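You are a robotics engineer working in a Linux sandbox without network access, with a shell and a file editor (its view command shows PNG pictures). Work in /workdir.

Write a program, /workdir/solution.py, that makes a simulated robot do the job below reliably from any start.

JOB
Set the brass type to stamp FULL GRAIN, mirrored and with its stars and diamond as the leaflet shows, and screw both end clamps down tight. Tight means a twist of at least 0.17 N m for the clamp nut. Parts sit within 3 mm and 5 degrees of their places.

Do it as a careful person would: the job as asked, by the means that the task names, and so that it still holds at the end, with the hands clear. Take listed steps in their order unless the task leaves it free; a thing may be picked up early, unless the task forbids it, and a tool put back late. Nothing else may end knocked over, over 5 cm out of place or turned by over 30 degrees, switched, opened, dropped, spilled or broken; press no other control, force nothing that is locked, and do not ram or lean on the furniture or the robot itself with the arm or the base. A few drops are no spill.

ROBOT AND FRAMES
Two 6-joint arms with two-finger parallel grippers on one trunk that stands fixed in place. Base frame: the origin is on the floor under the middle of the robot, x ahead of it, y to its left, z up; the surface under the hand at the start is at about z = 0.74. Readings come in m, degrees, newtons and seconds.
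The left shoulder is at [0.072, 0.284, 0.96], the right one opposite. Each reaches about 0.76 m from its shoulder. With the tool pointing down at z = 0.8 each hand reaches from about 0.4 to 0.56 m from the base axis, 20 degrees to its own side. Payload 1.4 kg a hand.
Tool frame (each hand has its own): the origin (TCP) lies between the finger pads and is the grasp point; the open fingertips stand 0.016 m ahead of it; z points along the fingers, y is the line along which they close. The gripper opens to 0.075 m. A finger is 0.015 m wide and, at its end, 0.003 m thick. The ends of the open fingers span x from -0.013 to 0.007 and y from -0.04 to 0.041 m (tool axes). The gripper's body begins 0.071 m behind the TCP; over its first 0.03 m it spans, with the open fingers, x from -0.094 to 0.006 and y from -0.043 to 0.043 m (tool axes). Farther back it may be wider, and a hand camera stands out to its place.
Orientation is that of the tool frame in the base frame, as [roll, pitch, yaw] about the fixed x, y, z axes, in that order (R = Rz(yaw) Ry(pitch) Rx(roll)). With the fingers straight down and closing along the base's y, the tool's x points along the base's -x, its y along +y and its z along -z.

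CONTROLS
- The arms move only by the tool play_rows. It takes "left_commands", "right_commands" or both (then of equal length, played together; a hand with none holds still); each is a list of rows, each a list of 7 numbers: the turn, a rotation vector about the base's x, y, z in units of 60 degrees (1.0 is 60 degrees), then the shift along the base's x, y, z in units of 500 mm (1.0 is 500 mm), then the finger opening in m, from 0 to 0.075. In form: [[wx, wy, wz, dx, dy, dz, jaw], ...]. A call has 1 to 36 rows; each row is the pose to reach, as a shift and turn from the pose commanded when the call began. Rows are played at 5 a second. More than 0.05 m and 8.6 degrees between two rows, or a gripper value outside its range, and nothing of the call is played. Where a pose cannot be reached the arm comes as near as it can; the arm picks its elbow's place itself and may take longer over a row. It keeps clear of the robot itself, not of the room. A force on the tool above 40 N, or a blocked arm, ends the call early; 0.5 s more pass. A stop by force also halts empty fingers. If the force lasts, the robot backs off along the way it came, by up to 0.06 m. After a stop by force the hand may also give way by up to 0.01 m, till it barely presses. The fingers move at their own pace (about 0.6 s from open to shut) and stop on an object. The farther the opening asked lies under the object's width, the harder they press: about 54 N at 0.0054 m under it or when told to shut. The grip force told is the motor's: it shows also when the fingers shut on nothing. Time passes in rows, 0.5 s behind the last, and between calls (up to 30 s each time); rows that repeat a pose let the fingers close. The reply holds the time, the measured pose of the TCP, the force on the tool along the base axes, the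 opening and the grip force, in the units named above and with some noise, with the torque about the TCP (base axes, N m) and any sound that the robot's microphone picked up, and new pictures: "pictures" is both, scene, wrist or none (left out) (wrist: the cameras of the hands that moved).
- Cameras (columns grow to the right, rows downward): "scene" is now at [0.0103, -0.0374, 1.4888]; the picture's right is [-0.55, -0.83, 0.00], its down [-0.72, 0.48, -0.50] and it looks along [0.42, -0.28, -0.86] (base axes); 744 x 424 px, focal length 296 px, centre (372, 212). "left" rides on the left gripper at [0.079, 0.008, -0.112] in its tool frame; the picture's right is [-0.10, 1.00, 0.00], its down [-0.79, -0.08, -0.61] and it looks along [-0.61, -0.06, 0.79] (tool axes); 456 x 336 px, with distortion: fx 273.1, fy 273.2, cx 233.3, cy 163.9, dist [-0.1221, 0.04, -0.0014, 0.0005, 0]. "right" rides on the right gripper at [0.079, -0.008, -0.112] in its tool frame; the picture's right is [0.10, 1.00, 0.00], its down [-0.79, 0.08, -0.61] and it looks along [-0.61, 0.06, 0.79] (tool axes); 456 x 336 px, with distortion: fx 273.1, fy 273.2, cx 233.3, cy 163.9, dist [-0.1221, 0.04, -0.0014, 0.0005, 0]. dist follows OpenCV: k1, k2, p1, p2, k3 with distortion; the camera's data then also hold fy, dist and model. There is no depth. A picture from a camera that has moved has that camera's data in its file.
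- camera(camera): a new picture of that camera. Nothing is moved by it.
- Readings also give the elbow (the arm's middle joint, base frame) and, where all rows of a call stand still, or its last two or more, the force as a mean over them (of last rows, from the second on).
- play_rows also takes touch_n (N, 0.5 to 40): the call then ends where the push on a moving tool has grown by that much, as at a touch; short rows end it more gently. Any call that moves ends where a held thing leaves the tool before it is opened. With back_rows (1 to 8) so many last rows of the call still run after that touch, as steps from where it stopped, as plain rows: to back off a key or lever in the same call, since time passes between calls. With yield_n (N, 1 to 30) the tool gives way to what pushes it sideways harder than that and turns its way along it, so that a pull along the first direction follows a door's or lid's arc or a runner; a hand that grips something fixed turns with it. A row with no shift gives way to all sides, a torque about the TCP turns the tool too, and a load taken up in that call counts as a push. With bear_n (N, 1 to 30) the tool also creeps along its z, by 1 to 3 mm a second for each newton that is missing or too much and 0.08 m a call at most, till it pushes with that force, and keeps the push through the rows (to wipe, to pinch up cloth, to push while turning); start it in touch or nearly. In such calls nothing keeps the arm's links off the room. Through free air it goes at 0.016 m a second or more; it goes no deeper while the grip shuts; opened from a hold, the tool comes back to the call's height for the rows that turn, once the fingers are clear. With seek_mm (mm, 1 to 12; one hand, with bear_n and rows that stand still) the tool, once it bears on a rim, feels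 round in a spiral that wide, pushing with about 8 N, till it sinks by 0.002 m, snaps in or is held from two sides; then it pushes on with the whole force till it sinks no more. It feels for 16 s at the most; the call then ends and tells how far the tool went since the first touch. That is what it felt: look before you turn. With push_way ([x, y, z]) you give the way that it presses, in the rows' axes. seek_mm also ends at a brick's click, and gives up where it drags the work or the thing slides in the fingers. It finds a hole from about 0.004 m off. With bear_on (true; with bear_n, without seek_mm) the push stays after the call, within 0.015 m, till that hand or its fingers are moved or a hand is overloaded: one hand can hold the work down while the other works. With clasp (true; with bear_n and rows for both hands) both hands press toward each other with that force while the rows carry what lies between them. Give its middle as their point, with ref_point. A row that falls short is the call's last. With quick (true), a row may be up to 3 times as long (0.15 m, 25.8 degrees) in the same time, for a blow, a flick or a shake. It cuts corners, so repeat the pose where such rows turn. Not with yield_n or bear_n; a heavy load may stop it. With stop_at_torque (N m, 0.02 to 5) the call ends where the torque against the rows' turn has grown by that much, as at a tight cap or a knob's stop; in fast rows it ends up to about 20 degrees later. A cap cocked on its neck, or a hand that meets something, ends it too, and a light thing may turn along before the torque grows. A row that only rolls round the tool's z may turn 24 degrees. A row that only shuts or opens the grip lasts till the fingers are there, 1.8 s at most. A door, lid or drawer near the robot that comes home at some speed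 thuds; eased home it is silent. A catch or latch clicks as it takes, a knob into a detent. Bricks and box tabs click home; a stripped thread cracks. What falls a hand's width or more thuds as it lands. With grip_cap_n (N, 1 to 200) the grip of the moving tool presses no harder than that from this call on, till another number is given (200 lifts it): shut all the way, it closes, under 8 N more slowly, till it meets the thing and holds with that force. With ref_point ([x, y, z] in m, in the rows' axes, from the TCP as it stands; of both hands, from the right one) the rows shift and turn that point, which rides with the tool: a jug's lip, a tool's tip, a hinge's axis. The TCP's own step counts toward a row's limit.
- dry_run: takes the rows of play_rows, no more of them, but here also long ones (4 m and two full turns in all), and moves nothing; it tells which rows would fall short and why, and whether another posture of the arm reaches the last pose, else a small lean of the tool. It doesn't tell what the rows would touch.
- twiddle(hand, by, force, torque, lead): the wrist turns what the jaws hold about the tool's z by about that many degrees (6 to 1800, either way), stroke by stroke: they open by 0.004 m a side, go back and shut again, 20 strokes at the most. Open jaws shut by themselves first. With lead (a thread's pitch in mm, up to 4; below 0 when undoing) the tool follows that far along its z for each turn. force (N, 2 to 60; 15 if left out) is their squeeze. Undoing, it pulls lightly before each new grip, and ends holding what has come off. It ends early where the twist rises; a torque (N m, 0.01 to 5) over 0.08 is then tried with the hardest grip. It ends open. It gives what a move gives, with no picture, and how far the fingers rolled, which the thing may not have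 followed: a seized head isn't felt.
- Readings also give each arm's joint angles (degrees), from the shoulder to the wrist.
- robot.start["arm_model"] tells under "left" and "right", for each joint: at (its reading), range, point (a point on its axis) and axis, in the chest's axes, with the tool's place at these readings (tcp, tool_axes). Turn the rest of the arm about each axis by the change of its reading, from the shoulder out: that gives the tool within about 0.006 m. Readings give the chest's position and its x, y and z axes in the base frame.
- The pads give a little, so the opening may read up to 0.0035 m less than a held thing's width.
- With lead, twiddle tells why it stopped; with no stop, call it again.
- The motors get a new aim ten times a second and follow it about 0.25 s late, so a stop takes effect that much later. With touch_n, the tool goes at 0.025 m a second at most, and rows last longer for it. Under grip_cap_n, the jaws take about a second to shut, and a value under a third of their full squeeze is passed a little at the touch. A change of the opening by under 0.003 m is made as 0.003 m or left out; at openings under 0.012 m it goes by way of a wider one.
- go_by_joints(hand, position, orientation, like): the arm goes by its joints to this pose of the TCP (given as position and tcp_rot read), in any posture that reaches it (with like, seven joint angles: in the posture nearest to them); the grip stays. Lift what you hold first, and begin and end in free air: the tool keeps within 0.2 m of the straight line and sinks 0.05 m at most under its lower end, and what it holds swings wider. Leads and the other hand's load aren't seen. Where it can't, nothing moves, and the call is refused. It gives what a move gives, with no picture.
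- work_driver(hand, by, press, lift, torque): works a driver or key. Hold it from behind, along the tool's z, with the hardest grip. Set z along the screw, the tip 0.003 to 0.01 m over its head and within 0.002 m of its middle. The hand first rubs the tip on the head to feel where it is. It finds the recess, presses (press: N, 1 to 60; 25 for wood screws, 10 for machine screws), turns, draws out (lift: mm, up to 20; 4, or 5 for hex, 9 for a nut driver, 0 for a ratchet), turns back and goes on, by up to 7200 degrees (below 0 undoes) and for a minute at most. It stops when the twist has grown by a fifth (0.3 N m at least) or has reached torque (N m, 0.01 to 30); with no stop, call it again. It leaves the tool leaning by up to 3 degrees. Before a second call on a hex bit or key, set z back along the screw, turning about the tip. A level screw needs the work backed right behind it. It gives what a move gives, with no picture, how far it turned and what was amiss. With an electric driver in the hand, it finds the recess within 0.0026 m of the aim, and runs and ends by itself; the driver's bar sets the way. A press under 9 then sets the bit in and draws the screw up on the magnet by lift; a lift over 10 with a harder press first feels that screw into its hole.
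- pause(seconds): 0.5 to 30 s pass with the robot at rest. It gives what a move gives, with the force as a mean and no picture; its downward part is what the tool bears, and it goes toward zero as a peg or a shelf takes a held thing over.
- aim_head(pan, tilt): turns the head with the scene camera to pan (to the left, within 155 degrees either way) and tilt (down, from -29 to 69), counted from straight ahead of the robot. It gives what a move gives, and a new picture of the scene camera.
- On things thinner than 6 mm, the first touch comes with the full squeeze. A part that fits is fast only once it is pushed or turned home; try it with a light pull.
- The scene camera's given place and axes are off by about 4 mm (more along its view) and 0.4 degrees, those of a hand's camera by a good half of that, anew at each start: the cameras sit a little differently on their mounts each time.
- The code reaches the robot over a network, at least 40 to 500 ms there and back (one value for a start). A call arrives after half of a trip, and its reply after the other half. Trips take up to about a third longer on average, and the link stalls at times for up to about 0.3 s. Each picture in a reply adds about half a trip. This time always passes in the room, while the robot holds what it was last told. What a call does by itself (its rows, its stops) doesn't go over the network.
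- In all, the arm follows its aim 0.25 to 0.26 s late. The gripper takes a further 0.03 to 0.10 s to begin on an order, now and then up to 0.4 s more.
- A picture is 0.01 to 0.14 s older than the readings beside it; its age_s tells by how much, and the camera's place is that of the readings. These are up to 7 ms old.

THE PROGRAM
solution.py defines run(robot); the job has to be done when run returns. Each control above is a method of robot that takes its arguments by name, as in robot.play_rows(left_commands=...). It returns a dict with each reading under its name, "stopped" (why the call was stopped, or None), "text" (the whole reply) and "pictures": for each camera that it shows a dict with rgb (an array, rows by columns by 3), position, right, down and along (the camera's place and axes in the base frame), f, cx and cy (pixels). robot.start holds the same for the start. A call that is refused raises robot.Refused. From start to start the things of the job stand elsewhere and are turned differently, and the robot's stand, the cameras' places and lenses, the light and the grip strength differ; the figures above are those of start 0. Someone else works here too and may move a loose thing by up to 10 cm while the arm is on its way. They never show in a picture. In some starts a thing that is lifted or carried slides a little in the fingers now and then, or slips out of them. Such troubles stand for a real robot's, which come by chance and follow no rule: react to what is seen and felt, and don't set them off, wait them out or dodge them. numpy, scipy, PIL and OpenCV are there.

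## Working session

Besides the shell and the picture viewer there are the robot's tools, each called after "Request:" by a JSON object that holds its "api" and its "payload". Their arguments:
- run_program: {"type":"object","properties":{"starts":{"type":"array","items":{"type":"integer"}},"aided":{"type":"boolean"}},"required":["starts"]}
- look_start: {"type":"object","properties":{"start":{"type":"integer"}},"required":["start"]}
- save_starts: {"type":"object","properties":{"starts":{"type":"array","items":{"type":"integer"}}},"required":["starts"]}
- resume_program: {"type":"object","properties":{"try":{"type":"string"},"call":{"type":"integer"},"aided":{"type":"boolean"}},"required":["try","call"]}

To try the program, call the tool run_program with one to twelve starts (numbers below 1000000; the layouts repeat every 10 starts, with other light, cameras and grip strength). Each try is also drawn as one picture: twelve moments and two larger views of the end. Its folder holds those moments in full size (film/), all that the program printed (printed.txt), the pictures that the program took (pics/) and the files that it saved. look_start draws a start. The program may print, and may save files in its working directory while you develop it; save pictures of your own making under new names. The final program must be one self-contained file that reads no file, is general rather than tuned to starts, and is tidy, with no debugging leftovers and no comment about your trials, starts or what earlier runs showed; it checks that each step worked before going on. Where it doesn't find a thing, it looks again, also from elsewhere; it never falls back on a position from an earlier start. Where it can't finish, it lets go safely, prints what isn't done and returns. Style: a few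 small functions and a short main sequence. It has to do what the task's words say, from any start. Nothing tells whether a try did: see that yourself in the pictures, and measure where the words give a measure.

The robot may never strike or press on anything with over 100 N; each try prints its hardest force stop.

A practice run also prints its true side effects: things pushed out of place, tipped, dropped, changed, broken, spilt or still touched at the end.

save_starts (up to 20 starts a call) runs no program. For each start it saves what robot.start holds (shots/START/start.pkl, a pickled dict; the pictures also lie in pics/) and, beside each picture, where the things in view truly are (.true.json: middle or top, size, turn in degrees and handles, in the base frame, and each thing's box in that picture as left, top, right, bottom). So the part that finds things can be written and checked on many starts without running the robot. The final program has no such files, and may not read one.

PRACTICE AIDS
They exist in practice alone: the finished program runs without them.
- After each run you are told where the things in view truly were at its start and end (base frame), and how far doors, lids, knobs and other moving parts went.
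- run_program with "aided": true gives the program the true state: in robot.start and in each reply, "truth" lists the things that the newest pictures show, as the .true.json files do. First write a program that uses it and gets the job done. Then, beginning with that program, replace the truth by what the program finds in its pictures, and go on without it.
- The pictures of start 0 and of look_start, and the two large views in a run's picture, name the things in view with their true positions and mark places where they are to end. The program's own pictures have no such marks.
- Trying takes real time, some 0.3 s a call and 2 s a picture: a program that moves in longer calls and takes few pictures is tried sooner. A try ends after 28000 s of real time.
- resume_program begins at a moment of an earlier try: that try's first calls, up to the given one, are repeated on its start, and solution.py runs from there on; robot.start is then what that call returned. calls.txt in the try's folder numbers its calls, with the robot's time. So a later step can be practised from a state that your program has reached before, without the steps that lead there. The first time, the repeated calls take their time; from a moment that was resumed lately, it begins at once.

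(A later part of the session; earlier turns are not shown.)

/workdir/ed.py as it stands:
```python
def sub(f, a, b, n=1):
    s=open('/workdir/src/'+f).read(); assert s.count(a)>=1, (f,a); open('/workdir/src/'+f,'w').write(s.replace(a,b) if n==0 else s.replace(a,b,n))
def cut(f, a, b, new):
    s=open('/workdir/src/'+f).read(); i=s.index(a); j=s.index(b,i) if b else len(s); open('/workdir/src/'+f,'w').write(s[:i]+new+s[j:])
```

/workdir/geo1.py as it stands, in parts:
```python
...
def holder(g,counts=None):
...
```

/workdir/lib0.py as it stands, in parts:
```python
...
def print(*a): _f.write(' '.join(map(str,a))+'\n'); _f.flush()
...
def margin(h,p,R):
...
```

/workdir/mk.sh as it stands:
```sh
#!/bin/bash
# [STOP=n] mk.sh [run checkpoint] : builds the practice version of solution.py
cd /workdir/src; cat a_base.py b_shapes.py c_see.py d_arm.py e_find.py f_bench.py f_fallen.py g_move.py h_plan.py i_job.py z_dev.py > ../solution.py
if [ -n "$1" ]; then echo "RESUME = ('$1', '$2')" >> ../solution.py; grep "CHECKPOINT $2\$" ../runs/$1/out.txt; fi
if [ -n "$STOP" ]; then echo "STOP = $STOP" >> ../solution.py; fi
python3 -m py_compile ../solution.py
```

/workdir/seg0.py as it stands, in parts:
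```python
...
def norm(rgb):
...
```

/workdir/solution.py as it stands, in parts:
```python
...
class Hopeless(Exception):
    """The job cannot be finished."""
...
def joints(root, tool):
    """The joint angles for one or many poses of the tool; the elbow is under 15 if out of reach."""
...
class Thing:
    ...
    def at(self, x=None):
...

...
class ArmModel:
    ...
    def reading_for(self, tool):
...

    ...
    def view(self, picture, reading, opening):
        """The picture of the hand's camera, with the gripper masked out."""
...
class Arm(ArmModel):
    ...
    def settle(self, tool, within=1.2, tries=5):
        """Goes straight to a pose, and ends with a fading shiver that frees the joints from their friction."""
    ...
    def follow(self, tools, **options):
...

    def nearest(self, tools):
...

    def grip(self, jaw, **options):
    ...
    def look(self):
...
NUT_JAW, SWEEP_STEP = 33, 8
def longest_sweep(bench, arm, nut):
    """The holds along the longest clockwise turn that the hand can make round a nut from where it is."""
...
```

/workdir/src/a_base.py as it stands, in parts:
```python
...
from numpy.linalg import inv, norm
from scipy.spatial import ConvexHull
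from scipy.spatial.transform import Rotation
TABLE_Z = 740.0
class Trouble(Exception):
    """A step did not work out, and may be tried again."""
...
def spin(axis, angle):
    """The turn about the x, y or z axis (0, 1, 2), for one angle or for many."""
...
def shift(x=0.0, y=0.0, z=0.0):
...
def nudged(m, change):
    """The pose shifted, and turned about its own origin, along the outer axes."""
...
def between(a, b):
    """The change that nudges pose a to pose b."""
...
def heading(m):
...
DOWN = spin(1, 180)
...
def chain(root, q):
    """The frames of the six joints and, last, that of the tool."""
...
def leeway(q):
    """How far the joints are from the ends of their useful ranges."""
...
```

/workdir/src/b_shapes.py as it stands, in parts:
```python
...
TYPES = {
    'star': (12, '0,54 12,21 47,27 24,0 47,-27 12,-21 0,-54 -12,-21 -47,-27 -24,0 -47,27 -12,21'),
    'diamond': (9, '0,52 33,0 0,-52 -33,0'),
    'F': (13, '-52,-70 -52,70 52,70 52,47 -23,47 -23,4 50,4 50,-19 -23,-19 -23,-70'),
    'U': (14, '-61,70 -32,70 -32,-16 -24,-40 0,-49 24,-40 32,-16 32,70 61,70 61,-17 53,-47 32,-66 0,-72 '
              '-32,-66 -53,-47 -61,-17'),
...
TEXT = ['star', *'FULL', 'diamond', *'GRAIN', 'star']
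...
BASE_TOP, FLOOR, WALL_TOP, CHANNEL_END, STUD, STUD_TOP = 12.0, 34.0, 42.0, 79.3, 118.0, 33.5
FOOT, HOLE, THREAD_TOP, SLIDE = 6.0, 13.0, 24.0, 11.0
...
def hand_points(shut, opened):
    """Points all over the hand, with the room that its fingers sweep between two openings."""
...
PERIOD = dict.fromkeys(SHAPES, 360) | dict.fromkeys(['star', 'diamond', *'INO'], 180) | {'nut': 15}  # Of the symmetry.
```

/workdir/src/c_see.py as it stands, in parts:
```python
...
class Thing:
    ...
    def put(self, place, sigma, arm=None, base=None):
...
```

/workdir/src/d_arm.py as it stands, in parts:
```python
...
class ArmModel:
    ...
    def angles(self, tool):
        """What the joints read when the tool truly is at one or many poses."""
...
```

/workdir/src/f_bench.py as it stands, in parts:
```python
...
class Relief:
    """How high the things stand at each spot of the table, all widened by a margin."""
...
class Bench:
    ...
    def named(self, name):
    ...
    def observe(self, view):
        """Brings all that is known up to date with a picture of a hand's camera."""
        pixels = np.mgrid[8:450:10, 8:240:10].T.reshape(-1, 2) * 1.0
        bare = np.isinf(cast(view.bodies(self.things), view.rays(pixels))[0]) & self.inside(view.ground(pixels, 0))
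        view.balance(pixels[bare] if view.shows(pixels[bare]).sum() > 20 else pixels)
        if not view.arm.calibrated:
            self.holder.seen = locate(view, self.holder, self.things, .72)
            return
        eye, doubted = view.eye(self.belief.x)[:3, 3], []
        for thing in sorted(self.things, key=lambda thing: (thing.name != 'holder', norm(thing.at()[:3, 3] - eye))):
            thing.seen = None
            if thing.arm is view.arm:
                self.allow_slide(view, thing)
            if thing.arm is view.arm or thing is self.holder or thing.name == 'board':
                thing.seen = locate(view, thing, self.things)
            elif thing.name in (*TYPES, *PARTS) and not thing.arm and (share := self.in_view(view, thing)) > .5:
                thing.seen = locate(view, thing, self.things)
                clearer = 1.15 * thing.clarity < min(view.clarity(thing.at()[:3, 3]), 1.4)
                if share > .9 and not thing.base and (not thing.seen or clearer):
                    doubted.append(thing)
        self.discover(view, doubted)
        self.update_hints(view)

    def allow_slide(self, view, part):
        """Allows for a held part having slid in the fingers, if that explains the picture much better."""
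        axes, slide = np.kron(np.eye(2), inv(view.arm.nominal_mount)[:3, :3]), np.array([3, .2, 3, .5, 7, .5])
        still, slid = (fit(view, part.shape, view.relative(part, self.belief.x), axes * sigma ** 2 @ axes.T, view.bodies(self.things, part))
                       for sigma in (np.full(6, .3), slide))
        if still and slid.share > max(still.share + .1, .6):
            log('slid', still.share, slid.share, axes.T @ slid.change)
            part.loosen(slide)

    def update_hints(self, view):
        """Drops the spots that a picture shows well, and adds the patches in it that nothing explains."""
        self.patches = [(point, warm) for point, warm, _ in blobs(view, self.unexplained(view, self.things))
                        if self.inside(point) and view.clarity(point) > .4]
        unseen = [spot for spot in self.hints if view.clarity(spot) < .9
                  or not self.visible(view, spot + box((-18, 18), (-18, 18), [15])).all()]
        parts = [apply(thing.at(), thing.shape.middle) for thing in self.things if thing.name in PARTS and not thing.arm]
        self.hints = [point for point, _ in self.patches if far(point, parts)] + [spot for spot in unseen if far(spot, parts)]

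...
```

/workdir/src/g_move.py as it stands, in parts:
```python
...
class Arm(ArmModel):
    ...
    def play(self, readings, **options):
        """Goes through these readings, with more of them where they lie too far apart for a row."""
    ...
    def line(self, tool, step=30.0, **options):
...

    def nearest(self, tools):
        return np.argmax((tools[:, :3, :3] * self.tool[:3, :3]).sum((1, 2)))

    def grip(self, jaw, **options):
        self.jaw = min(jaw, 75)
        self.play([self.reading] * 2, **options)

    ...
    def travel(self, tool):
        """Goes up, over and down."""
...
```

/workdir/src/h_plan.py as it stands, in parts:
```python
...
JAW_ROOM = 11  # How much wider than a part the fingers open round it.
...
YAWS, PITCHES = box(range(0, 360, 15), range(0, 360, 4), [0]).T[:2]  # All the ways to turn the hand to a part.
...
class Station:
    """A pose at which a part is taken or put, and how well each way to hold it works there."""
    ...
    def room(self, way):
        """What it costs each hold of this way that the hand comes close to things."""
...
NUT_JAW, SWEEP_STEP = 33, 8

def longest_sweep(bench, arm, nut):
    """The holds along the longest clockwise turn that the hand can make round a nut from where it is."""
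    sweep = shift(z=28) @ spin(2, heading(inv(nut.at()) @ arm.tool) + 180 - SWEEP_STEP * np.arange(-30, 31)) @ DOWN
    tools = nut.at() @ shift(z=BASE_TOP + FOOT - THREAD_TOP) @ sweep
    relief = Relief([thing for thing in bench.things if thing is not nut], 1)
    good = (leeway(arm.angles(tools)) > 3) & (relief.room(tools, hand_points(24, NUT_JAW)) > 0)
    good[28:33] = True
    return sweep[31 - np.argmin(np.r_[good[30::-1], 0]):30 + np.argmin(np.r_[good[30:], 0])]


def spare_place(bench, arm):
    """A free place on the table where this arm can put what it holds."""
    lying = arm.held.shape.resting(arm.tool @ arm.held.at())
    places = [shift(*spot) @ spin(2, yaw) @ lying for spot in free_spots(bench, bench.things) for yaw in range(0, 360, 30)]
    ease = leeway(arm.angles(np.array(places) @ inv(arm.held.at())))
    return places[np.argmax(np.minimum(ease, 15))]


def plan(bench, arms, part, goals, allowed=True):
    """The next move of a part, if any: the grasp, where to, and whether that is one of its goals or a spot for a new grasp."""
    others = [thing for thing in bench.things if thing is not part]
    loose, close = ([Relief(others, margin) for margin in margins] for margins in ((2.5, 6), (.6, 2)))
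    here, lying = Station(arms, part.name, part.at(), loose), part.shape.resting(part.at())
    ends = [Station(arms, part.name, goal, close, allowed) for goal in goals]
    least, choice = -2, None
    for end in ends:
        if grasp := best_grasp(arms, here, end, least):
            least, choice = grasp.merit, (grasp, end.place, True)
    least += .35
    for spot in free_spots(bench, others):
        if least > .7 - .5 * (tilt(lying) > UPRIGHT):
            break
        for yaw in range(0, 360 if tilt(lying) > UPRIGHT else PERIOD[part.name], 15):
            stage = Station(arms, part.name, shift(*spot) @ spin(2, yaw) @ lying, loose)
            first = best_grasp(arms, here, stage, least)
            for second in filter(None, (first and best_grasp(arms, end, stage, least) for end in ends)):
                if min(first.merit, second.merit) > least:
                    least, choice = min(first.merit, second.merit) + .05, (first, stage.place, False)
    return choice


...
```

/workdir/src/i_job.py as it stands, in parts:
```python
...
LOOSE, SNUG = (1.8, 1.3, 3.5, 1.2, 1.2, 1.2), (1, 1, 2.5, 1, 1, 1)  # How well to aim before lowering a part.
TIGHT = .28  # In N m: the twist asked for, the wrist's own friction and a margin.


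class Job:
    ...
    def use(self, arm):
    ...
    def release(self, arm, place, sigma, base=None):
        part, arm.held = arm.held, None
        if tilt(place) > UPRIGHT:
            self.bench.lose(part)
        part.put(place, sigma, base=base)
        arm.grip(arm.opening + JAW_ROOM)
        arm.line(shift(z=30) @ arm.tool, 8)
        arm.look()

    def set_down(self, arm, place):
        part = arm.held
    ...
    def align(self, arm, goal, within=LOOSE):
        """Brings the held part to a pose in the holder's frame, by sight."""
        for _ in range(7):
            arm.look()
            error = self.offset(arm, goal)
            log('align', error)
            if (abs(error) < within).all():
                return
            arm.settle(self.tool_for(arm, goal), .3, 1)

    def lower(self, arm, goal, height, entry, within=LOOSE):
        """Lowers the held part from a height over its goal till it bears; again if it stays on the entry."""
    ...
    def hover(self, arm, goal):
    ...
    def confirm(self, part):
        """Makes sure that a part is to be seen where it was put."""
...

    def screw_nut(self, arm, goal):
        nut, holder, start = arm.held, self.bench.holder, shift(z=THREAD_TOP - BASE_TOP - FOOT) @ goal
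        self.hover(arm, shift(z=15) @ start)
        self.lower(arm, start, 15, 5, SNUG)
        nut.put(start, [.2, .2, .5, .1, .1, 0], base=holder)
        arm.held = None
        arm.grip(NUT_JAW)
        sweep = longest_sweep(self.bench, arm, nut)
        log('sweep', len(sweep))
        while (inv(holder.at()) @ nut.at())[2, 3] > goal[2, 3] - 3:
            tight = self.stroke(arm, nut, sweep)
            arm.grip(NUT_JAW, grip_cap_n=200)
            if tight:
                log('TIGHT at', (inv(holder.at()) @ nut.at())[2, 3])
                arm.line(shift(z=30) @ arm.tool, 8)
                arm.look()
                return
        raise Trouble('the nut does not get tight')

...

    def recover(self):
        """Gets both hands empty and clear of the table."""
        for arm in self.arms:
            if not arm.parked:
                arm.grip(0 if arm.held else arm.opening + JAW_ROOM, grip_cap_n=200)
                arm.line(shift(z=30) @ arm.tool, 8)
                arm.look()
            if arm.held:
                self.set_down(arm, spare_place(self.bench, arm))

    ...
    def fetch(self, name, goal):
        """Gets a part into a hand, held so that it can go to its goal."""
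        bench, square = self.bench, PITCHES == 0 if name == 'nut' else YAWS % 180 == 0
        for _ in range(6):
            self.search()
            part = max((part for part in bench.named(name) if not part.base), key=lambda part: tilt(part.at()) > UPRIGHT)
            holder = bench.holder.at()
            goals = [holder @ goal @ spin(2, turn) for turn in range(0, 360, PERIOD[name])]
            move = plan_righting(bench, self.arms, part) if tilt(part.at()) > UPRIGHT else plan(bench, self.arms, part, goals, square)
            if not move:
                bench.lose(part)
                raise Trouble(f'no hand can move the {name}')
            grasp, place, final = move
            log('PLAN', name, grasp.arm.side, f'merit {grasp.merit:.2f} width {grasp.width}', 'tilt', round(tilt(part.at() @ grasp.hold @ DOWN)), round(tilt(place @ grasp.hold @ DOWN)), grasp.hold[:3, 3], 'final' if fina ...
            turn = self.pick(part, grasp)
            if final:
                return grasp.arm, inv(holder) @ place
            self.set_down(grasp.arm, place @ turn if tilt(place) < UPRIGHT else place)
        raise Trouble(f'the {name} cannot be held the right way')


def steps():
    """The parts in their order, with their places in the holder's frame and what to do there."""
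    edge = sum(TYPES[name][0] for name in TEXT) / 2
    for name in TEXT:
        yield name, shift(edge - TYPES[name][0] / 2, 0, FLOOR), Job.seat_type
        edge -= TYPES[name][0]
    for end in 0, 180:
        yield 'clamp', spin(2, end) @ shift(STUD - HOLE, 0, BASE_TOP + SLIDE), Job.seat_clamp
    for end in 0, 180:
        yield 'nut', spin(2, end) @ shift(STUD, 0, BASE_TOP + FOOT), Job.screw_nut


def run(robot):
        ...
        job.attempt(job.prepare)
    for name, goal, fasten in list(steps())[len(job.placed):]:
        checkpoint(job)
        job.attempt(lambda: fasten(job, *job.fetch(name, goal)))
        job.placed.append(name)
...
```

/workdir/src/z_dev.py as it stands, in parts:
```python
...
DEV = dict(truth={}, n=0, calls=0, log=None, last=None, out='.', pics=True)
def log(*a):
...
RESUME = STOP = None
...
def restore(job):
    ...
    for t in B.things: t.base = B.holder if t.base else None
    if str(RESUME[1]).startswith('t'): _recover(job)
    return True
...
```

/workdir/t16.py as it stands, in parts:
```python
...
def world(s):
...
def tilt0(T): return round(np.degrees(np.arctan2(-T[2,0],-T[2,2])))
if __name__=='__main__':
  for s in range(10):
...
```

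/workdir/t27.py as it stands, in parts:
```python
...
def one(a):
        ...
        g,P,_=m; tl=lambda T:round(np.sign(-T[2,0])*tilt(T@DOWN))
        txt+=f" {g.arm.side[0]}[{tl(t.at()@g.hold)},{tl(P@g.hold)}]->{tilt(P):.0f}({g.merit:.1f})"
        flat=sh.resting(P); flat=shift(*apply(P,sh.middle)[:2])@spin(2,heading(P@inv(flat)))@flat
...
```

```bash
cd /workdir; python3 - <<'E'
from ed import *
cut('f_bench.py','    def allow_slide','    def update_hints','')
sub('f_bench.py','''            if thing.arm is view.arm:
                self.allow_slide(view, thing)
''','')
sub('z_dev.py',"    if str(RESUME[1])","    if 'experiment' in globals(): experiment(job); raise Hopeless('experiment over')\n    if str(RESUME[1])")
E
sed -i 's|^python3 -m py_compile|if [ -n "$EXP" ]; then cat $EXP >> ../solution.py; fi\npython3 -m py_compile|' mk.sh
cat > src/x_nut.py <<'E'
def experiment(job):
    arm = [a for a in job.arms if not a.parked][0]
    nut = min(job.bench.named('nut'), key=lambda n: norm((n.at() - arm.tool)[:2, 3]))
    nut.guess[2, 3] += 18 - (inv(job.bench.holder.at()) @ nut.at())[2, 3]
    sweep = longest_sweep(job.bench, arm, nut)
    sweep = sweep[2:12] if len(sweep) > 12 else sweep[:-2]
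    def yaw(): return [t['yaw'] for t in DEV['last'] if t['name'] == 'clamp nut' and norm(np.multiply(t['centre'], 1000) - nut.at()[:3, 3]) < 40]
    for cap in 20, 28, 28, 36, 36, 45, 200, 200:
        arm.follow(nut.at() @ sweep[arm.nearest(nut.at() @ sweep)::-2])
        arm.look(); y0 = yaw()
        arm.settle(nut.at() @ sweep[0], 1.5, 3)
        arm.grip(0, grip_cap_n=cap)
        t0 = arm.twist
        want = arm.reading_for(nut.at() @ sweep[-1])
        arm.follow(nut.at() @ sweep[[*range(len(sweep)), -1, -1]])
        log('cap', cap, y0, 'force', arm.reply[arm.side + '_grasp_force'], 'twist', t0, arm.twist, 'lag', joints(arm.root, want) - joints(arm.root, arm.reading), arm.reply[arm.side + '_contact_force'], [l for l in arm.reply['text'].split('\n') if 'sound' in l or 'crack' in l])
        arm.grip(NUT_JAW, grip_cap_n=200)
    arm.look(); log('cap end', yaw())
E
EXP=x_nut.py ./mk.sh 034_start2 t830
```

```text
[830] CHECKPOINT t830
```

Request:
{"api": "resume_program", "payload": {"try": "034_start2", "call": 830, "aided": true}}

```text
start 2: the program ran to its end; ended at 2014 s after 50 calls; force stops 0; side effects: none; picture: runs/035_start2/film.png
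truly, at the start (base frame, m): star type middle [0.617, 0.07, 0.752], turned -69.0 degrees; letter f type middle [0.567, 0.049, 0.752], turned -22.0 degrees; letter u type middle [0.634, -0.067, 0.752], turned 11.0 degrees; letter l type middle [0.534, -0.048, 0.752], turned 121.0 degrees; letter l type middle [0.639, -0.223, 0.752], turned 54.0 degrees; diamond type middle [0.395, -0.156, 0.752], turned -178.0 degrees; letter g type middle [0.561, -0.107, 0.752], turned -55.0 degrees; letter r type middle [0.385, -0.069, 0.752], turned 10.0 degrees; letter a type middle [0.615, -0.304, 0.752], turned -70.0 degrees; letter i type middle [0.366, -0.326, 0.752], turned 149.0 degrees; letter n type middle [0.253, -0.238, 0.752], turned 97.0 degrees; star type middle [0.364, -0.234, 0.752], turned -142.0 degrees; end clamp middle [0.461, 0.164, 0.757], turned -34.0 degrees; end clamp middle [0.538, 0.127, 0.757], turned -68.0 degrees; clamp nut middle [0.394, 0.274, 0.751], turned -112.0 degrees; clamp nut middle [0.33, 0.05, 0.751], turned -140.0 degrees
truly, at the end (base frame, m): star type middle [0.47, 0.051, 0.786], turned -90.0 degrees; letter f type middle [0.47, -0.08, 0.786], turned -90.0 degrees; letter u type middle [0.47, -0.067, 0.786], turned -90.0 degrees; letter l type middle [0.47, -0.053, 0.786], turned -90.0 degrees; letter l type middle [0.47, -0.04, 0.786], turned -90.0 degrees; diamond type middle [0.47, -0.029, 0.786], turned -90.0 degrees; letter g type middle [0.47, -0.017, 0.786], turned -90.0 degrees; letter r type middle [0.47, -0.002, 0.786], turned -90.0 degrees; letter a type middle [0.47, 0.014, 0.786], turned -90.0 degrees; letter i type middle [0.47, 0.026, 0.786], turned 90.0 degrees; letter n type middle [0.47, 0.037, 0.786],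 turned 90.0 degrees; star type middle [0.47, -0.093, 0.786], turned -90.0 degrees; end clamp middle [0.47, 0.085, 0.769], turned 91.0 degrees; end clamp middle [0.47, -0.125, 0.769], turned -89.0 degrees; clamp nut middle [0.47, 0.097, 0.769], turned -151.0 degrees; clamp nut middle [0.47, -0.138, 0.769], turned 126.0 degrees
HOPELESS experiment over
```

```bash
cd /workdir; grep -v look runs/035*/out.txt | cut -c1-200
```

```text
[835] cap 20 [-142.0] force 21.7 twist -0.04 0.19 lag [-0.13  0.02 -0.32  0.77  0.07  1.51] [1.6, -0.7, -0.3] []
[841] cap 28 [-142.0] force 26.7 twist 0.01 0.27 lag [-0.01 -0.04  0.1   0.11  0.08  1.71] [3.1, -2.2, 1.8] []
[847] cap 28 [-143.0] force 26.9 twist 0.0 0.2 lag [-0.01 -0.22  0.27  0.15 -0.01  1.63] [-2.3, 1.1, 0.2] []
[852] cap 36 [-143.0] force 31.8 twist -0.04 0.22 lag [ 0.19  0.07 -0.19  0.67 -0.25  2.32] [3.1, -1.2, -0.5] []
[858] cap 36 [-143.0] force 33.0 twist -0.03 0.24 lag [-0.02 -0.   -0.01  0.23  0.17  1.87] [2.3, -0.9, 2.7] []
[865] cap 45 [-144.0] force 42.9 twist -0.04 0.36 lag [ 0.15  0.06 -0.19  0.79 -0.05  3.04] [0.8, -0.4, -0.4] []
[872] cap 200 [-148.0] force 51.4 twist -0.03 0.43 lag [-0.04  0.1  -0.11  0.49  0.32  2.61] [-3.6, 1.0, -0.8] []
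[878] cap 200 [-150.0] force 51.0 twist -0.02 0.38 lag [ 0.08  0.3  -0.5   0.83  0.05  2.59] [1.9, -2.4, 2.3] []
[880] cap end [-151.0]
[880] HOPELESS experiment over
```

```bash
cd /workdir; ./mk.sh; python3 t23.py 034_start2 520 537 right | cut -c1-200; python3 t23.py 034_start2 716 731 left | cut -c1-200
```

```text
520 play_rows 15 cmd [ -1.38  -0.35 -10.59  -0.51  -0.03  -0.  ] got [ -2.4   -1.   -11.9   -0.4   -0.01   0.3 ] dq [ 0.1  0.7  1.6 -2.1  0.2 -0.2] [-1.6, -0.5, -0.8]
523 play_rows 14 cmd [ 0.62  6.06 -1.45 -0.02 -0.   -0.23] got [-1.6  5.7 -3.3 -0.1 -0.  -0. ] dq [ 0.8  0.4  0.2 -0.9  0.3  0.8] [2.9, 1.1, -1.6]
525 play_rows 14 cmd [ 1.37  1.34  1.33  0.11  0.08 -0.13] got [ 3.6  2.2  3.3  0.1  0.  -0.3] dq [ 0.1  0.4 -1.5  0.9 -0.1  0.4] [1.3, 0.5, -0.4]
527 play_rows 14 cmd [-0.85 -0.27 -0.96  0.09  0.16  0.02] got [-2.7  -1.5  -2.9   0.1   0.27 -0.16] dq [-0.2 -0.2  1.1 -0.7 -0.1  0.1] [1.8, 0.6, -1.6]
529 play_rows 14 cmd [ 1.19  0.54  0.95  0.06 -0.04  0.09] got [ 3.2   0.8   2.4   0.1  -0.18  0.11] dq [ 0.   0.3 -1.2  0.8 -0.1 -0.2] [-0.6, -0.2, -1.2]
531 play_rows 14 cmd [-0.78 -0.2  -0.67  0.02  0.05 -0.  ] got [-0.6   0.8   0.1  -0.1   0.09  0.05] dq [0.1 0.  0.  0.1 0.1 0.1] [-0.3, 1.0, -0.6]
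533 play_rows 14 cmd [-0.67 -0.6  -0.69  0.14  0.03  0.  ] got [-2.5  -1.7  -2.9   0.2   0.18  0.19] dq [-0.2 -0.1  0.9 -0.6 -0.3 -0.3] [1.7, 0.7, -1.8]
535 play_rows 14 cmd [ 1.14  0.45  1.34  0.06 -0.1  -0.13] got [ 2.2   0.3   1.9   0.2  -0.09 -0.35] dq [-0.1  0.  -0.5  0.2 -0.1  0.2] [1.1, 0.7, -1.0]
536 play_rows 24 cmd [ 0.  0.  0.  0. -0. -0.] got [ -1.1    0.8  -27.6   -0.1    0.09   0.05] dq [ 0.2  2.9  1.8 -4.6  0.1  0.1] [-0.1, -0.7, 4.4]
716 play_rows 2 cmd [ 0.02  0.08  9.98  0.01  0.01 -0.  ] got [-0.7   0.    4.8  -0.02 -0.1   0.01] dq [ 0.  -0.7  0.   0.6  0.   0. ] [0.3, -0.1, -2.3]
718 play_rows 14 cmd [ 0.6   1.43  4.34  0.15 -0.18  0.08] got [ 1.3   2.2   6.7   0.53 -0.34  0.01] dq [-0.1 -0.8 -0.3  0.9  0.6 -0.1] [0.2, -0.8, -0.9]
720 play_rows 23 cmd [0. 0. 0. 0. 0. 0.] got [-0.2   0.5  -2.8  -0.05  0.22  0.09] dq [ 0.   0.4  0.  -0.2 -0.1  0. ] [-0.8, -0.1, 4.4]
722 play_rows 1 cmd [ 0.01  0.02  1.35  0.01  0.   -0.  ] got [ 0.1  -0.2   0.4  -0.02 -0.1   0.01] dq [ 0.  -0.1  0.   0.   0.   0. ] [-0.9, 0.6, 2.4]
724 play_rows 14 cmd [-0.64 -1.48  0.63 -0.22  0.01  0.01] got [ 0.1  -2.    0.5  -0.32 -0.02 -0.09] dq [ 0.1  0.1  0.  -0.2 -0.3  0.1] [-1.0, 1.2, 0.5]
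726 play_rows 14 cmd [-1.04 -0.69  0.34 -0.03  0.02  0.08] got [-1.   -0.3   0.1  -0.05 -0.19  0.11] dq [ 0.1 -0.4  0.6 -0.4  0.1  0.3] [1.3, 0.4, 0.5]
728 play_rows 14 cmd [-0.44 -0.64  0.33 -0.02  0.16 -0.  ] got [-0.6  -1.   -1.2  -0.09  0.44 -0.13] dq [ 0.1  0.4 -0.4  0.3 -0.2 -0.1] [-1.1, 0.0, -1.2]
730 play_rows 23 cmd [ 0.  0.  0. -0.  0. -0.] got [-0.3  -0.7  -8.4  -0.12 -0.07  0.01] dq [ 0.   0.8  0.6 -1.5 -0.1  0. ] [0.0, 0.7, 4.9]
```

```bash
cd /workdir; cat src/x_exp.py | cut -c1-220; ls old | head -30; grep -h 'CHECKPOINT' runs/034_start2/out.txt | tr '\n' ' '
```

```text
def tr(name):
    t = [t for t in DEV['last'] if tname(t['name']) == name and t['foot_top_z'][0] > .745]
    return [(np.int32(np.round(np.multiply(t['centre'], 1000))).tolist(), t['foot_top_z'], t['yaw'], t['tilt']) for t in t]
def F(arm): return arm.reply[arm.side + '_contact_force']
def exp(self, arm, goal):
    H = self.bench.holder; name = arm.held.name
    base = np.eye(4); base[:3, :3] = goal[:3, :3]
    for what, x, y, z in ('wall', 52, -6, 44), ('stud', 118, 0, 34), ('base', 133, 0, 14):
        g = shift(x, y, z) @ base
        self.hover(arm, shift(z=6) @ g)
        arm.play([arm.reading] * 8, bear_n=3, push_way=[0, 0, -1]); arm.look()
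        log('EXP', what, six(inv(H.at()) @ arm.tool @ arm.held.at()), F(arm), tr(name))
        arm.line(shift(z=12) @ arm.tool, 4)
    for dy in 0, 1.2, -1.2, 0, 2.2, -2.2:
        g = shift(48, 0, FLOOR) @ base
        self.hover(arm, shift(0, dy, 13) @ g)
        arm.play([arm.reading] * 8, bear_n=3, push_way=[0, 0, -1])
        log('EXP bear', dy, self.offset(arm, g), F(arm))
        if self.offset(arm, g)[2] > 3:
            t0 = arm.reply['time']
            arm.play([arm.reading] * 2, bear_n=3, seek_mm=3, push_way=[0, 0, -1])
            log('EXP seek', self.offset(arm, g), F(arm), round(arm.reply['time'] - t0), arm.reply['text'].split('tilt')[-1][16:])
        arm.play([arm.reading] * 5, yield_n=1)
        log('EXP relax', self.offset(arm, g), F(arm), arm.reply['text'].split('tilt')[-1][16:])
        arm.line(shift(z=2) @ arm.tool, 1)
        log('EXP lift', self.offset(arm, g), F(arm))
        arm.line(shift(*H.at()[:3, 0] * 5) @ arm.tool, .8)
        arm.look()
        log('EXP slide', self.offset(arm, g), F(arm), tr(name))
        arm.line(shift(z=15) @ arm.tool, 4)
    raise Trouble('end')
Job.seat_type = exp
src_031
[16] CHECKPOINT 0 [73] CHECKPOINT 1 [98] CHECKPOINT 2 [143] CHECKPOINT 3 [186] CHECKPOINT 4 [235] CHECKPOINT 5 [262] CHECKPOINT 6 [304] CHECKPOINT 7 [328] CHECKPOINT 8 [375] CHECKPOINT 9 [425] CHECKPOINT 10 [450] CHECKPOINT 11 [479] CHECKPOINT 12 [539] CHECKPOINT 13 [583] CHECKPOINT 14 [694] CHECKPOINT 15 [830] CHECKPOINT t830 
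```

```bash
cd /workdir; cat > src/x_settle.py <<'E'
def experiment(job):
    rng = np.random.default_rng(1); H = job.bench.holder.at(); D = np.array((.12, .6, -.6, .75, .75, .75)); alt = lambda a: np.array(a) * (-1) ** np.arange(len(a))
    P = dict(A=alt(np.linspace(1, 0, 11)), B=np.zeros(4), C=np.r_[np.repeat(alt([2, 1.6, 1.2, .8, .4]), 2), 0, 0],
             D=np.r_[2, 2, 2, 1.6, 1.2, .8, .4, 0, 0], E=alt(np.linspace(2.2, 0, 14)), F=np.r_[-2, -2, -2, -1.6, -1.2, -.8, -.4, 0, 0],
             G=np.r_[np.repeat(alt([1, .8, .6, .4, .2]), 2), 0, 0])
    for arm, x, tl in (job.arms[0], 100, 28), (job.arms[0], 0, 0), (job.arms[1], -100, 0):
        c = [H @ shift(x, 0, 110) @ spin(2, y) @ spin(1, t) @ DOWN for y in (0, 180) for t in (tl, -tl)]
        T = max(c, key=lambda t: leeway(arm.angles(t)))
        job.use(arm).travel(T)
        for name, p in P.items():
            E = []
            for k in range(9):
                ch = np.r_[rng.normal(size=3) * rng.choice([.7, 2]), 0, 0, 0] + .3 * between(arm.reading, arm.reading_for(T))
                way = [nudged(arm.reading, ch * f) for f in (.25, .75, 1)]; q0 = joints(arm.root, arm.reading)
                arm.play([*way, *chain(arm.root, joints(arm.root, way[-1]) + np.outer(p, D))[-1]])
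                if k: E.append(np.r_[between(way[-1], arm.reading)[:3], joints(arm.root, arm.reading) - joints(arm.root, way[-1])])
            log('S', arm.side, x, name, np.sqrt(np.mean(np.square(E), 0)))
E
EXP=x_settle.py ./mk.sh 034_start2 0
```

```text
[16] CHECKPOINT 0
```

Request:
{"api": "resume_program", "payload": {"try": "034_start2", "call": 16, "aided": true}}

```text
start 2: the program ran to its end; ended at 588 s after 193 calls; force stops 0; side effects: none; picture: runs/036_start2/film.png
truly, at the start (base frame, m): star type middle [0.617, 0.07, 0.752], turned -69.0 degrees; letter f type middle [0.567, 0.049, 0.752], turned -22.0 degrees; letter u type middle [0.634, -0.067, 0.752], turned 11.0 degrees; letter l type middle [0.534, -0.048, 0.752], turned 121.0 degrees; letter l type middle [0.639, -0.223, 0.752], turned 54.0 degrees; diamond type middle [0.395, -0.156, 0.752], turned -178.0 degrees; letter g type middle [0.561, -0.107, 0.752], turned -55.0 degrees; letter r type middle [0.385, -0.069, 0.752], turned 10.0 degrees; letter a type middle [0.615, -0.304, 0.752], turned -70.0 degrees; letter i type middle [0.366, -0.326, 0.752], turned 149.0 degrees; letter n type middle [0.253, -0.238, 0.752], turned 97.0 degrees; star type middle [0.364, -0.234, 0.752], turned -142.0 degrees; end clamp middle [0.461, 0.164, 0.757], turned -34.0 degrees; end clamp middle [0.538, 0.127, 0.757], turned -68.0 degrees; clamp nut middle [0.394, 0.274, 0.751], turned -112.0 degrees; clamp nut middle [0.33, 0.05, 0.751], turned -140.0 degrees
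truly, at the end (base frame, m): star type middle [0.617, 0.07, 0.752], turned -69.0 degrees; letter f type middle [0.567, 0.049, 0.752], turned -22.0 degrees; letter u type middle [0.634, -0.067, 0.752], turned 11.0 degrees; letter l type middle [0.534, -0.048, 0.752], turned 121.0 degrees; letter l type middle [0.639, -0.223, 0.752], turned 54.0 degrees; diamond type middle [0.395, -0.156, 0.752], turned -178.0 degrees; letter g type middle [0.561, -0.107, 0.752], turned -55.0 degrees; letter r type middle [0.385, -0.069, 0.752], turned 10.0 degrees; letter a type middle [0.615, -0.304, 0.752], turned -70.0 degrees; letter i type middle [0.366, -0.326, 0.752], turned 149.0 degrees; letter n type middle [0.253, -0.238, 0.752], turned 97.0 degrees; star type middle [0.364, -0.234, 0.752], turned -142.0 degrees; end clamp middle [0.461, 0.164, 0.757], turned -34.0 degrees; end clamp middle [0.538, 0.127, 0.757], turned -68.0 degrees; clamp nut middle [0.394, 0.274, 0.751], turned -112.0 degrees; clamp nut middle [0.33, 0.05, 0.751], turned -140.0 degrees
HOPELESS experiment over
```

```bash
cd /workdir; grep -v look runs/036*/out.txt | cut -c1-200
```

```text
[26] S right 100 A [0.73 0.55 0.5  0.06 0.14 0.21 0.15 0.08 0.14]
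[35] S right 100 B [0.78 0.54 0.9  0.05 0.13 0.13 0.17 0.05 0.16]
[44] S right 100 C [0.73 0.66 1.32 0.11 0.13 0.15 0.17 0.12 0.2 ]
[53] S right 100 D [0.59 0.67 0.82 0.07 0.27 0.49 0.49 0.15 0.09]
[62] S right 100 E [0.4  0.76 1.05 0.08 0.17 0.16 0.17 0.08 0.13]
[71] S right 100 F [0.86 0.57 0.5  0.07 0.19 0.26 0.31 0.15 0.18]
[80] S right 100 G [0.44 0.6  0.35 0.09 0.15 0.23 0.22 0.13 0.17]
[90] S right 0 A [0.59 0.52 1.01 0.06 0.23 0.43 0.33 0.09 0.16]
[99] S right 0 B [1.73 2.67 0.95 0.38 0.28 0.58 0.44 0.05 0.47]
[108] S right 0 C [1.27 0.95 1.38 0.2  0.46 0.62 0.55 0.57 0.33]
[117] S right 0 D [1.   0.95 1.64 0.18 0.47 0.66 0.59 0.57 0.23]
[126] S right 0 E [1.68 0.9  2.05 0.18 0.58 0.67 0.65 0.72 0.22]
[135] S right 0 F [0.99 0.82 1.23 0.17 0.32 0.6  0.38 0.21 0.38]
[144] S right 0 G [0.57 0.69 1.01 0.12 0.23 0.45 0.37 0.14 0.16]
[155] S left -100 A [1.28 0.54 1.55 0.08 0.14 0.59 0.38 0.09 0.13]
[164] S left -100 B [1.28 0.72 1.27 0.08 0.27 0.44 0.26 0.03 0.21]
[173] S left -100 C [0.81 0.86 1.52 0.08 0.27 0.32 0.32 0.12 0.17]
[182] S left -100 D [0.71 0.56 1.17 0.07 0.24 0.49 0.33 0.14 0.12]
[191] S left -100 E [0.67 0.44 0.87 0.1  0.2  0.46 0.33 0.14 0.17]
[200] S left -100 F [0.59 0.86 0.84 0.07 0.38 0.61 0.46 0.08 0.18]
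[209] S left -100 G [1.2  0.88 0.97 0.12 0.24 0.64 0.35 0.16 0.18]
[209] HOPELESS experiment over
```

```bash
cd /workdir; python3 - <<'E'
from ed import *
cut('h_plan.py','def longest_sweep','def spare_place','''def longest_sweep(bench, arms, nut):
    """The arm that can turn a nut the farthest in one stroke, and the holds along that stroke."""
    sweep = shift(z=28) @ spin(2, -SWEEP_STEP * np.arange(720 // SWEEP_STEP)) @ DOWN
    tools = nut.at() @ sweep
    tools[:, 2, 3] = TABLE_Z + BASE_TOP + FOOT + 28
    clear = Relief([thing for thing in bench.things if thing is not nut], 1).room(tools, hand_points(24, NUT_JAW)) > 0
    runs = [(arm, sweep[run]) for arm in arms for run, in find_objects(label(clear & (leeway(arm.angles(tools)) > 2))[0])]
    if not runs:
        raise Trouble('no hand can turn the nut')
    return max(runs, key=lambda run: len(run[1]) - 3 * run[0].parked)


''')
sub('a_base.py','from scipy.spatial import ConvexHull','from scipy.ndimage import find_objects, label\nfrom scipy.spatial import ConvexHull')
sub('h_plan.py','Station(arms, part.name, goal, close, allowed)',"Station(arms, part.name, goal, loose if part.name == 'clamp' else close, allowed)")
sub('i_job.py','''TIGHT = .28  # In N m: the twist asked for, the wrist's own friction and a margin.
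''','''NUT_GRIP = 48  # In N: the pads slip round the nut at about twice the twist asked for, which spares the thread.
TIGHT = .25  # In N m: the twist asked for, the wrist's own friction and a margin.
''')
sub('i_job.py','''        for _ in range(7):
            arm.look()''','''        for _ in range(10):
            arm.look()''')
cut('i_job.py','    def screw_nut','    def recover','''    def seat_nut(self, arm, goal):
        start = shift(z=THREAD_TOP - BASE_TOP - FOOT) @ goal
        self.hover(arm, shift(z=15) @ start)
        self.lower(arm, start, 15, 5, SNUG)
        self.release(arm, start, [.2, .2, .5, .1, .1, 0], self.bench.holder)

    def tighten(self, nut):
        """Turns a nut stroke by stroke, till two strokes in a row end with the full twist."""
        arm, sweep = longest_sweep(self.bench, self.arms, nut)
        log('sweep', arm.side, len(sweep), nut.seen)
        arm.jaw, twists = NUT_JAW, [0, 0]
        self.use(arm).travel(shift(z=30) @ nut.at() @ sweep[0])
        arm.look()
        arm.settle(shift(z=16) @ nut.at() @ sweep[0], 1.5)
        for _ in range(10 * 360 // SWEEP_STEP // len(sweep) + 3):
            twists.append(self.stroke(arm, nut, sweep))
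            if min(twists[-2:]) > TIGHT:
                log('TIGHT', twists[-4:], nut.guess[2, 3])
                return self.retreat(arm)
            arm.follow(nut.at() @ sweep[::-2])
        raise Hopeless('the nut does not get tight')

    def stroke(self, arm, nut, sweep):
        """Takes the nut, turns it and lets it go. Tells the twist at the end."""
        arm.look()
        arm.settle(nut.at() @ sweep[0], 1.5, 3)
        e0 = between(nut.at() @ sweep[0], arm.tool)
        arm.grip(0, grip_cap_n=NUT_GRIP)
        if abs(arm.opening - 24) > 2:
            self.retreat(arm)
            self.confirm(nut)
            raise Trouble('the fingers missed the nut')
        arm.follow(nut.at() @ sweep[[*range(len(sweep)), -1]])
        twist = arm.twist
        log('stroke', e0[:3], between(nut.at() @ sweep[-1], arm.tool), 'z', round(nut.guess[2, 3], 1), arm.twist, nut.seen, arm.reply[arm.side + '_grasp_force'])
        nut.guess[2, 3] = max(nut.guess[2, 3] - (len(sweep) - 1) * SWEEP_STEP / 360, BASE_TOP + FOOT)
        arm.grip(NUT_JAW, grip_cap_n=200)
        return twist

''')
sub('i_job.py','''        arm.grip(arm.opening + JAW_ROOM)
        arm.line(shift(z=30) @ arm.tool, 8)
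        arm.look()

    def set_down''','''        self.retreat(arm)

    def retreat(self, arm):
        """Lifts the hand clear, open unless it carries a part."""
        arm.grip(0 if arm.held else arm.opening + JAW_ROOM, grip_cap_n=200)
        arm.line(shift(z=30) @ arm.tool, 8)
        arm.look()

    def set_down''')
sub('i_job.py','''                arm.grip(0 if arm.held else arm.opening + JAW_ROOM, grip_cap_n=200)
                arm.line(shift(z=30) @ arm.tool, 8)
                arm.look()
''','''                self.retreat(arm)
''')
sub('i_job.py','''        raise Trouble(f'the {name} cannot be held the right way')

''','''        raise Trouble(f'the {name} cannot be held the right way')

    def seated(self, name, goal):
        place = self.bench.holder.at() @ goal
        return [part for part in self.bench.named(name) if part.base and norm((part.at() - place)[:2, 3]) < 6.5]

    def fit_part(self, name, goal):
        if not self.seated(name, goal):
            {'clamp': self.seat_clamp, 'nut': self.seat_nut}.get(name, self.seat_type)(*self.fetch(name, goal))
        if name == 'nut':
            self.tighten(*self.seated(name, goal))

''')
for x in (', Job.seat_type',', Job.seat_clamp',', Job.screw_nut'): sub('i_job.py',x,'')
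sub('i_job.py'," with their places in the holder's frame and what to do there."," with their places in the holder's frame.")
sub('i_job.py','for name, goal, fasten in','for name, goal in')
sub('i_job.py','lambda: fasten(job, *job.fetch(name, goal))','lambda: job.fit_part(name, goal)')
cut('g_move.py','    def nearest','    def grip','')
E
cat > t18.py <<'E'
from t16 import *
from multiprocessing import Pool
cv2.setNumThreads(1)
def one(s):
    B,arms=world(s); H=B.holder.at(); o=[]; T0=time.time(); u=77.5
    jobs=[]
    for n in TEXT: w=TYPES[n][0]; jobs.append((n,H@shift(u-w/2,0,FLOOR))); u-=w
    jobs+=[('clamp',H@spin(2,a)@shift(STUD-HOLE,0,BASE_TOP+SLIDE)) for a in(0,180)]+[('nut',H@spin(2,a)@shift(STUD,0,BASE_TOP+FOOT)) for a in(0,180)]
    done=[]
    for n,G in jobs:
        t=[x for x in B.named(n) if x not in done][0]; txt=n+':'
        for k in range(3 if n in('clamp','nut') or ALL else 0):
            m=plan(B,arms,t,[G@spin(2,a) for a in range(0,360,PERIOD[n])],PITCHES==0 if n=='nut' else YAWS%180==0)
            if not m: txt+='FAIL'; break
            g,P,fin=m
            sk=(heading(g.hold@DOWN@spin(2,90))+45)%90-45
            txt+=f"{g.arm.side[0]}{tilt0(P@g.hold)}"+(f"s{sk:.0f}" if abs(sk)>1 and n!='nut' else '')+f"({g.merit:.1f})"; t.put(P,[0]*6)
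            if fin: break
        t.put(G@shift(z=-SLIDE*(n=='clamp')),[0]*6); done.append(t)
        if n=='nut': a,sw=longest_sweep(B,arms,t); txt+=f' {a.side[0]}{len(sw)}'
        if txt[-1]!=':': o.append(txt)
    return f'{s} {time.time()-T0:.0f}s '+' '.join(o)
ALL=len(sys.argv)>1
if __name__=='__main__':
    for r in Pool(2).imap(one,range(10)): print(r,flush=True)
E
python3 t18.py
```

```text
0 34s clamp:r16(1.1)r32(0.3) clamp:r24(0.7)r-4(0.3) nut:r20(1.0)r0(1.1) r30 nut:r0(1.1) r30
1 27s clamp:l0(1.1)r32(0.3) clamp:r40s15(0.3)l32(0.3) nut:l0(1.1)r0(1.1) r30 nut:r32(0.9)l0(1.1) l29
2 35s clamp:l0(1.1)r24(0.3) clamp:l8(1.1)l24(0.3) nut:l0(1.1)r0(1.1) r29 nut:l0(1.1) l30
3 24s clamp:l-8(1.1)r24(0.3) clamp:l32(0.3) nut:r0(0.6) r6 nut:l0(1.1) l12
4 21s clamp:r36(0.5)r32(0.3) clamp:r-4(0.3) nut:r0(1.1) r30 nut:r0(1.1) r30
5 32s clamp:l0(1.1)r32(0.3) clamp:l28(1.0)l24(0.3) nut:r0(1.1) r30 nut:l0(1.1) l29
6 21s clamp:r36(0.2) clamp:r36(0.9)l24(0.3) nut:r0(1.1) r30 nut:l0(1.1) l30
7 20s clamp:l0(1.1)r32(0.3) clamp:l32(0.2) nut:r0(1.1) r30 nut:l0(1.1) l30
8 31s clamp:r0(1.1)r32(0.3) clamp:l24(1.0)l32(0.3) nut:l36(0.9)r0(1.1) r30 nut:l0(1.1) l30
9 24s clamp:l0(1.1)r32(0.3) clamp:l-4(0.1) nut:l20(1.0)r0(1.1) r30 nut:l0(1.1) l30
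```

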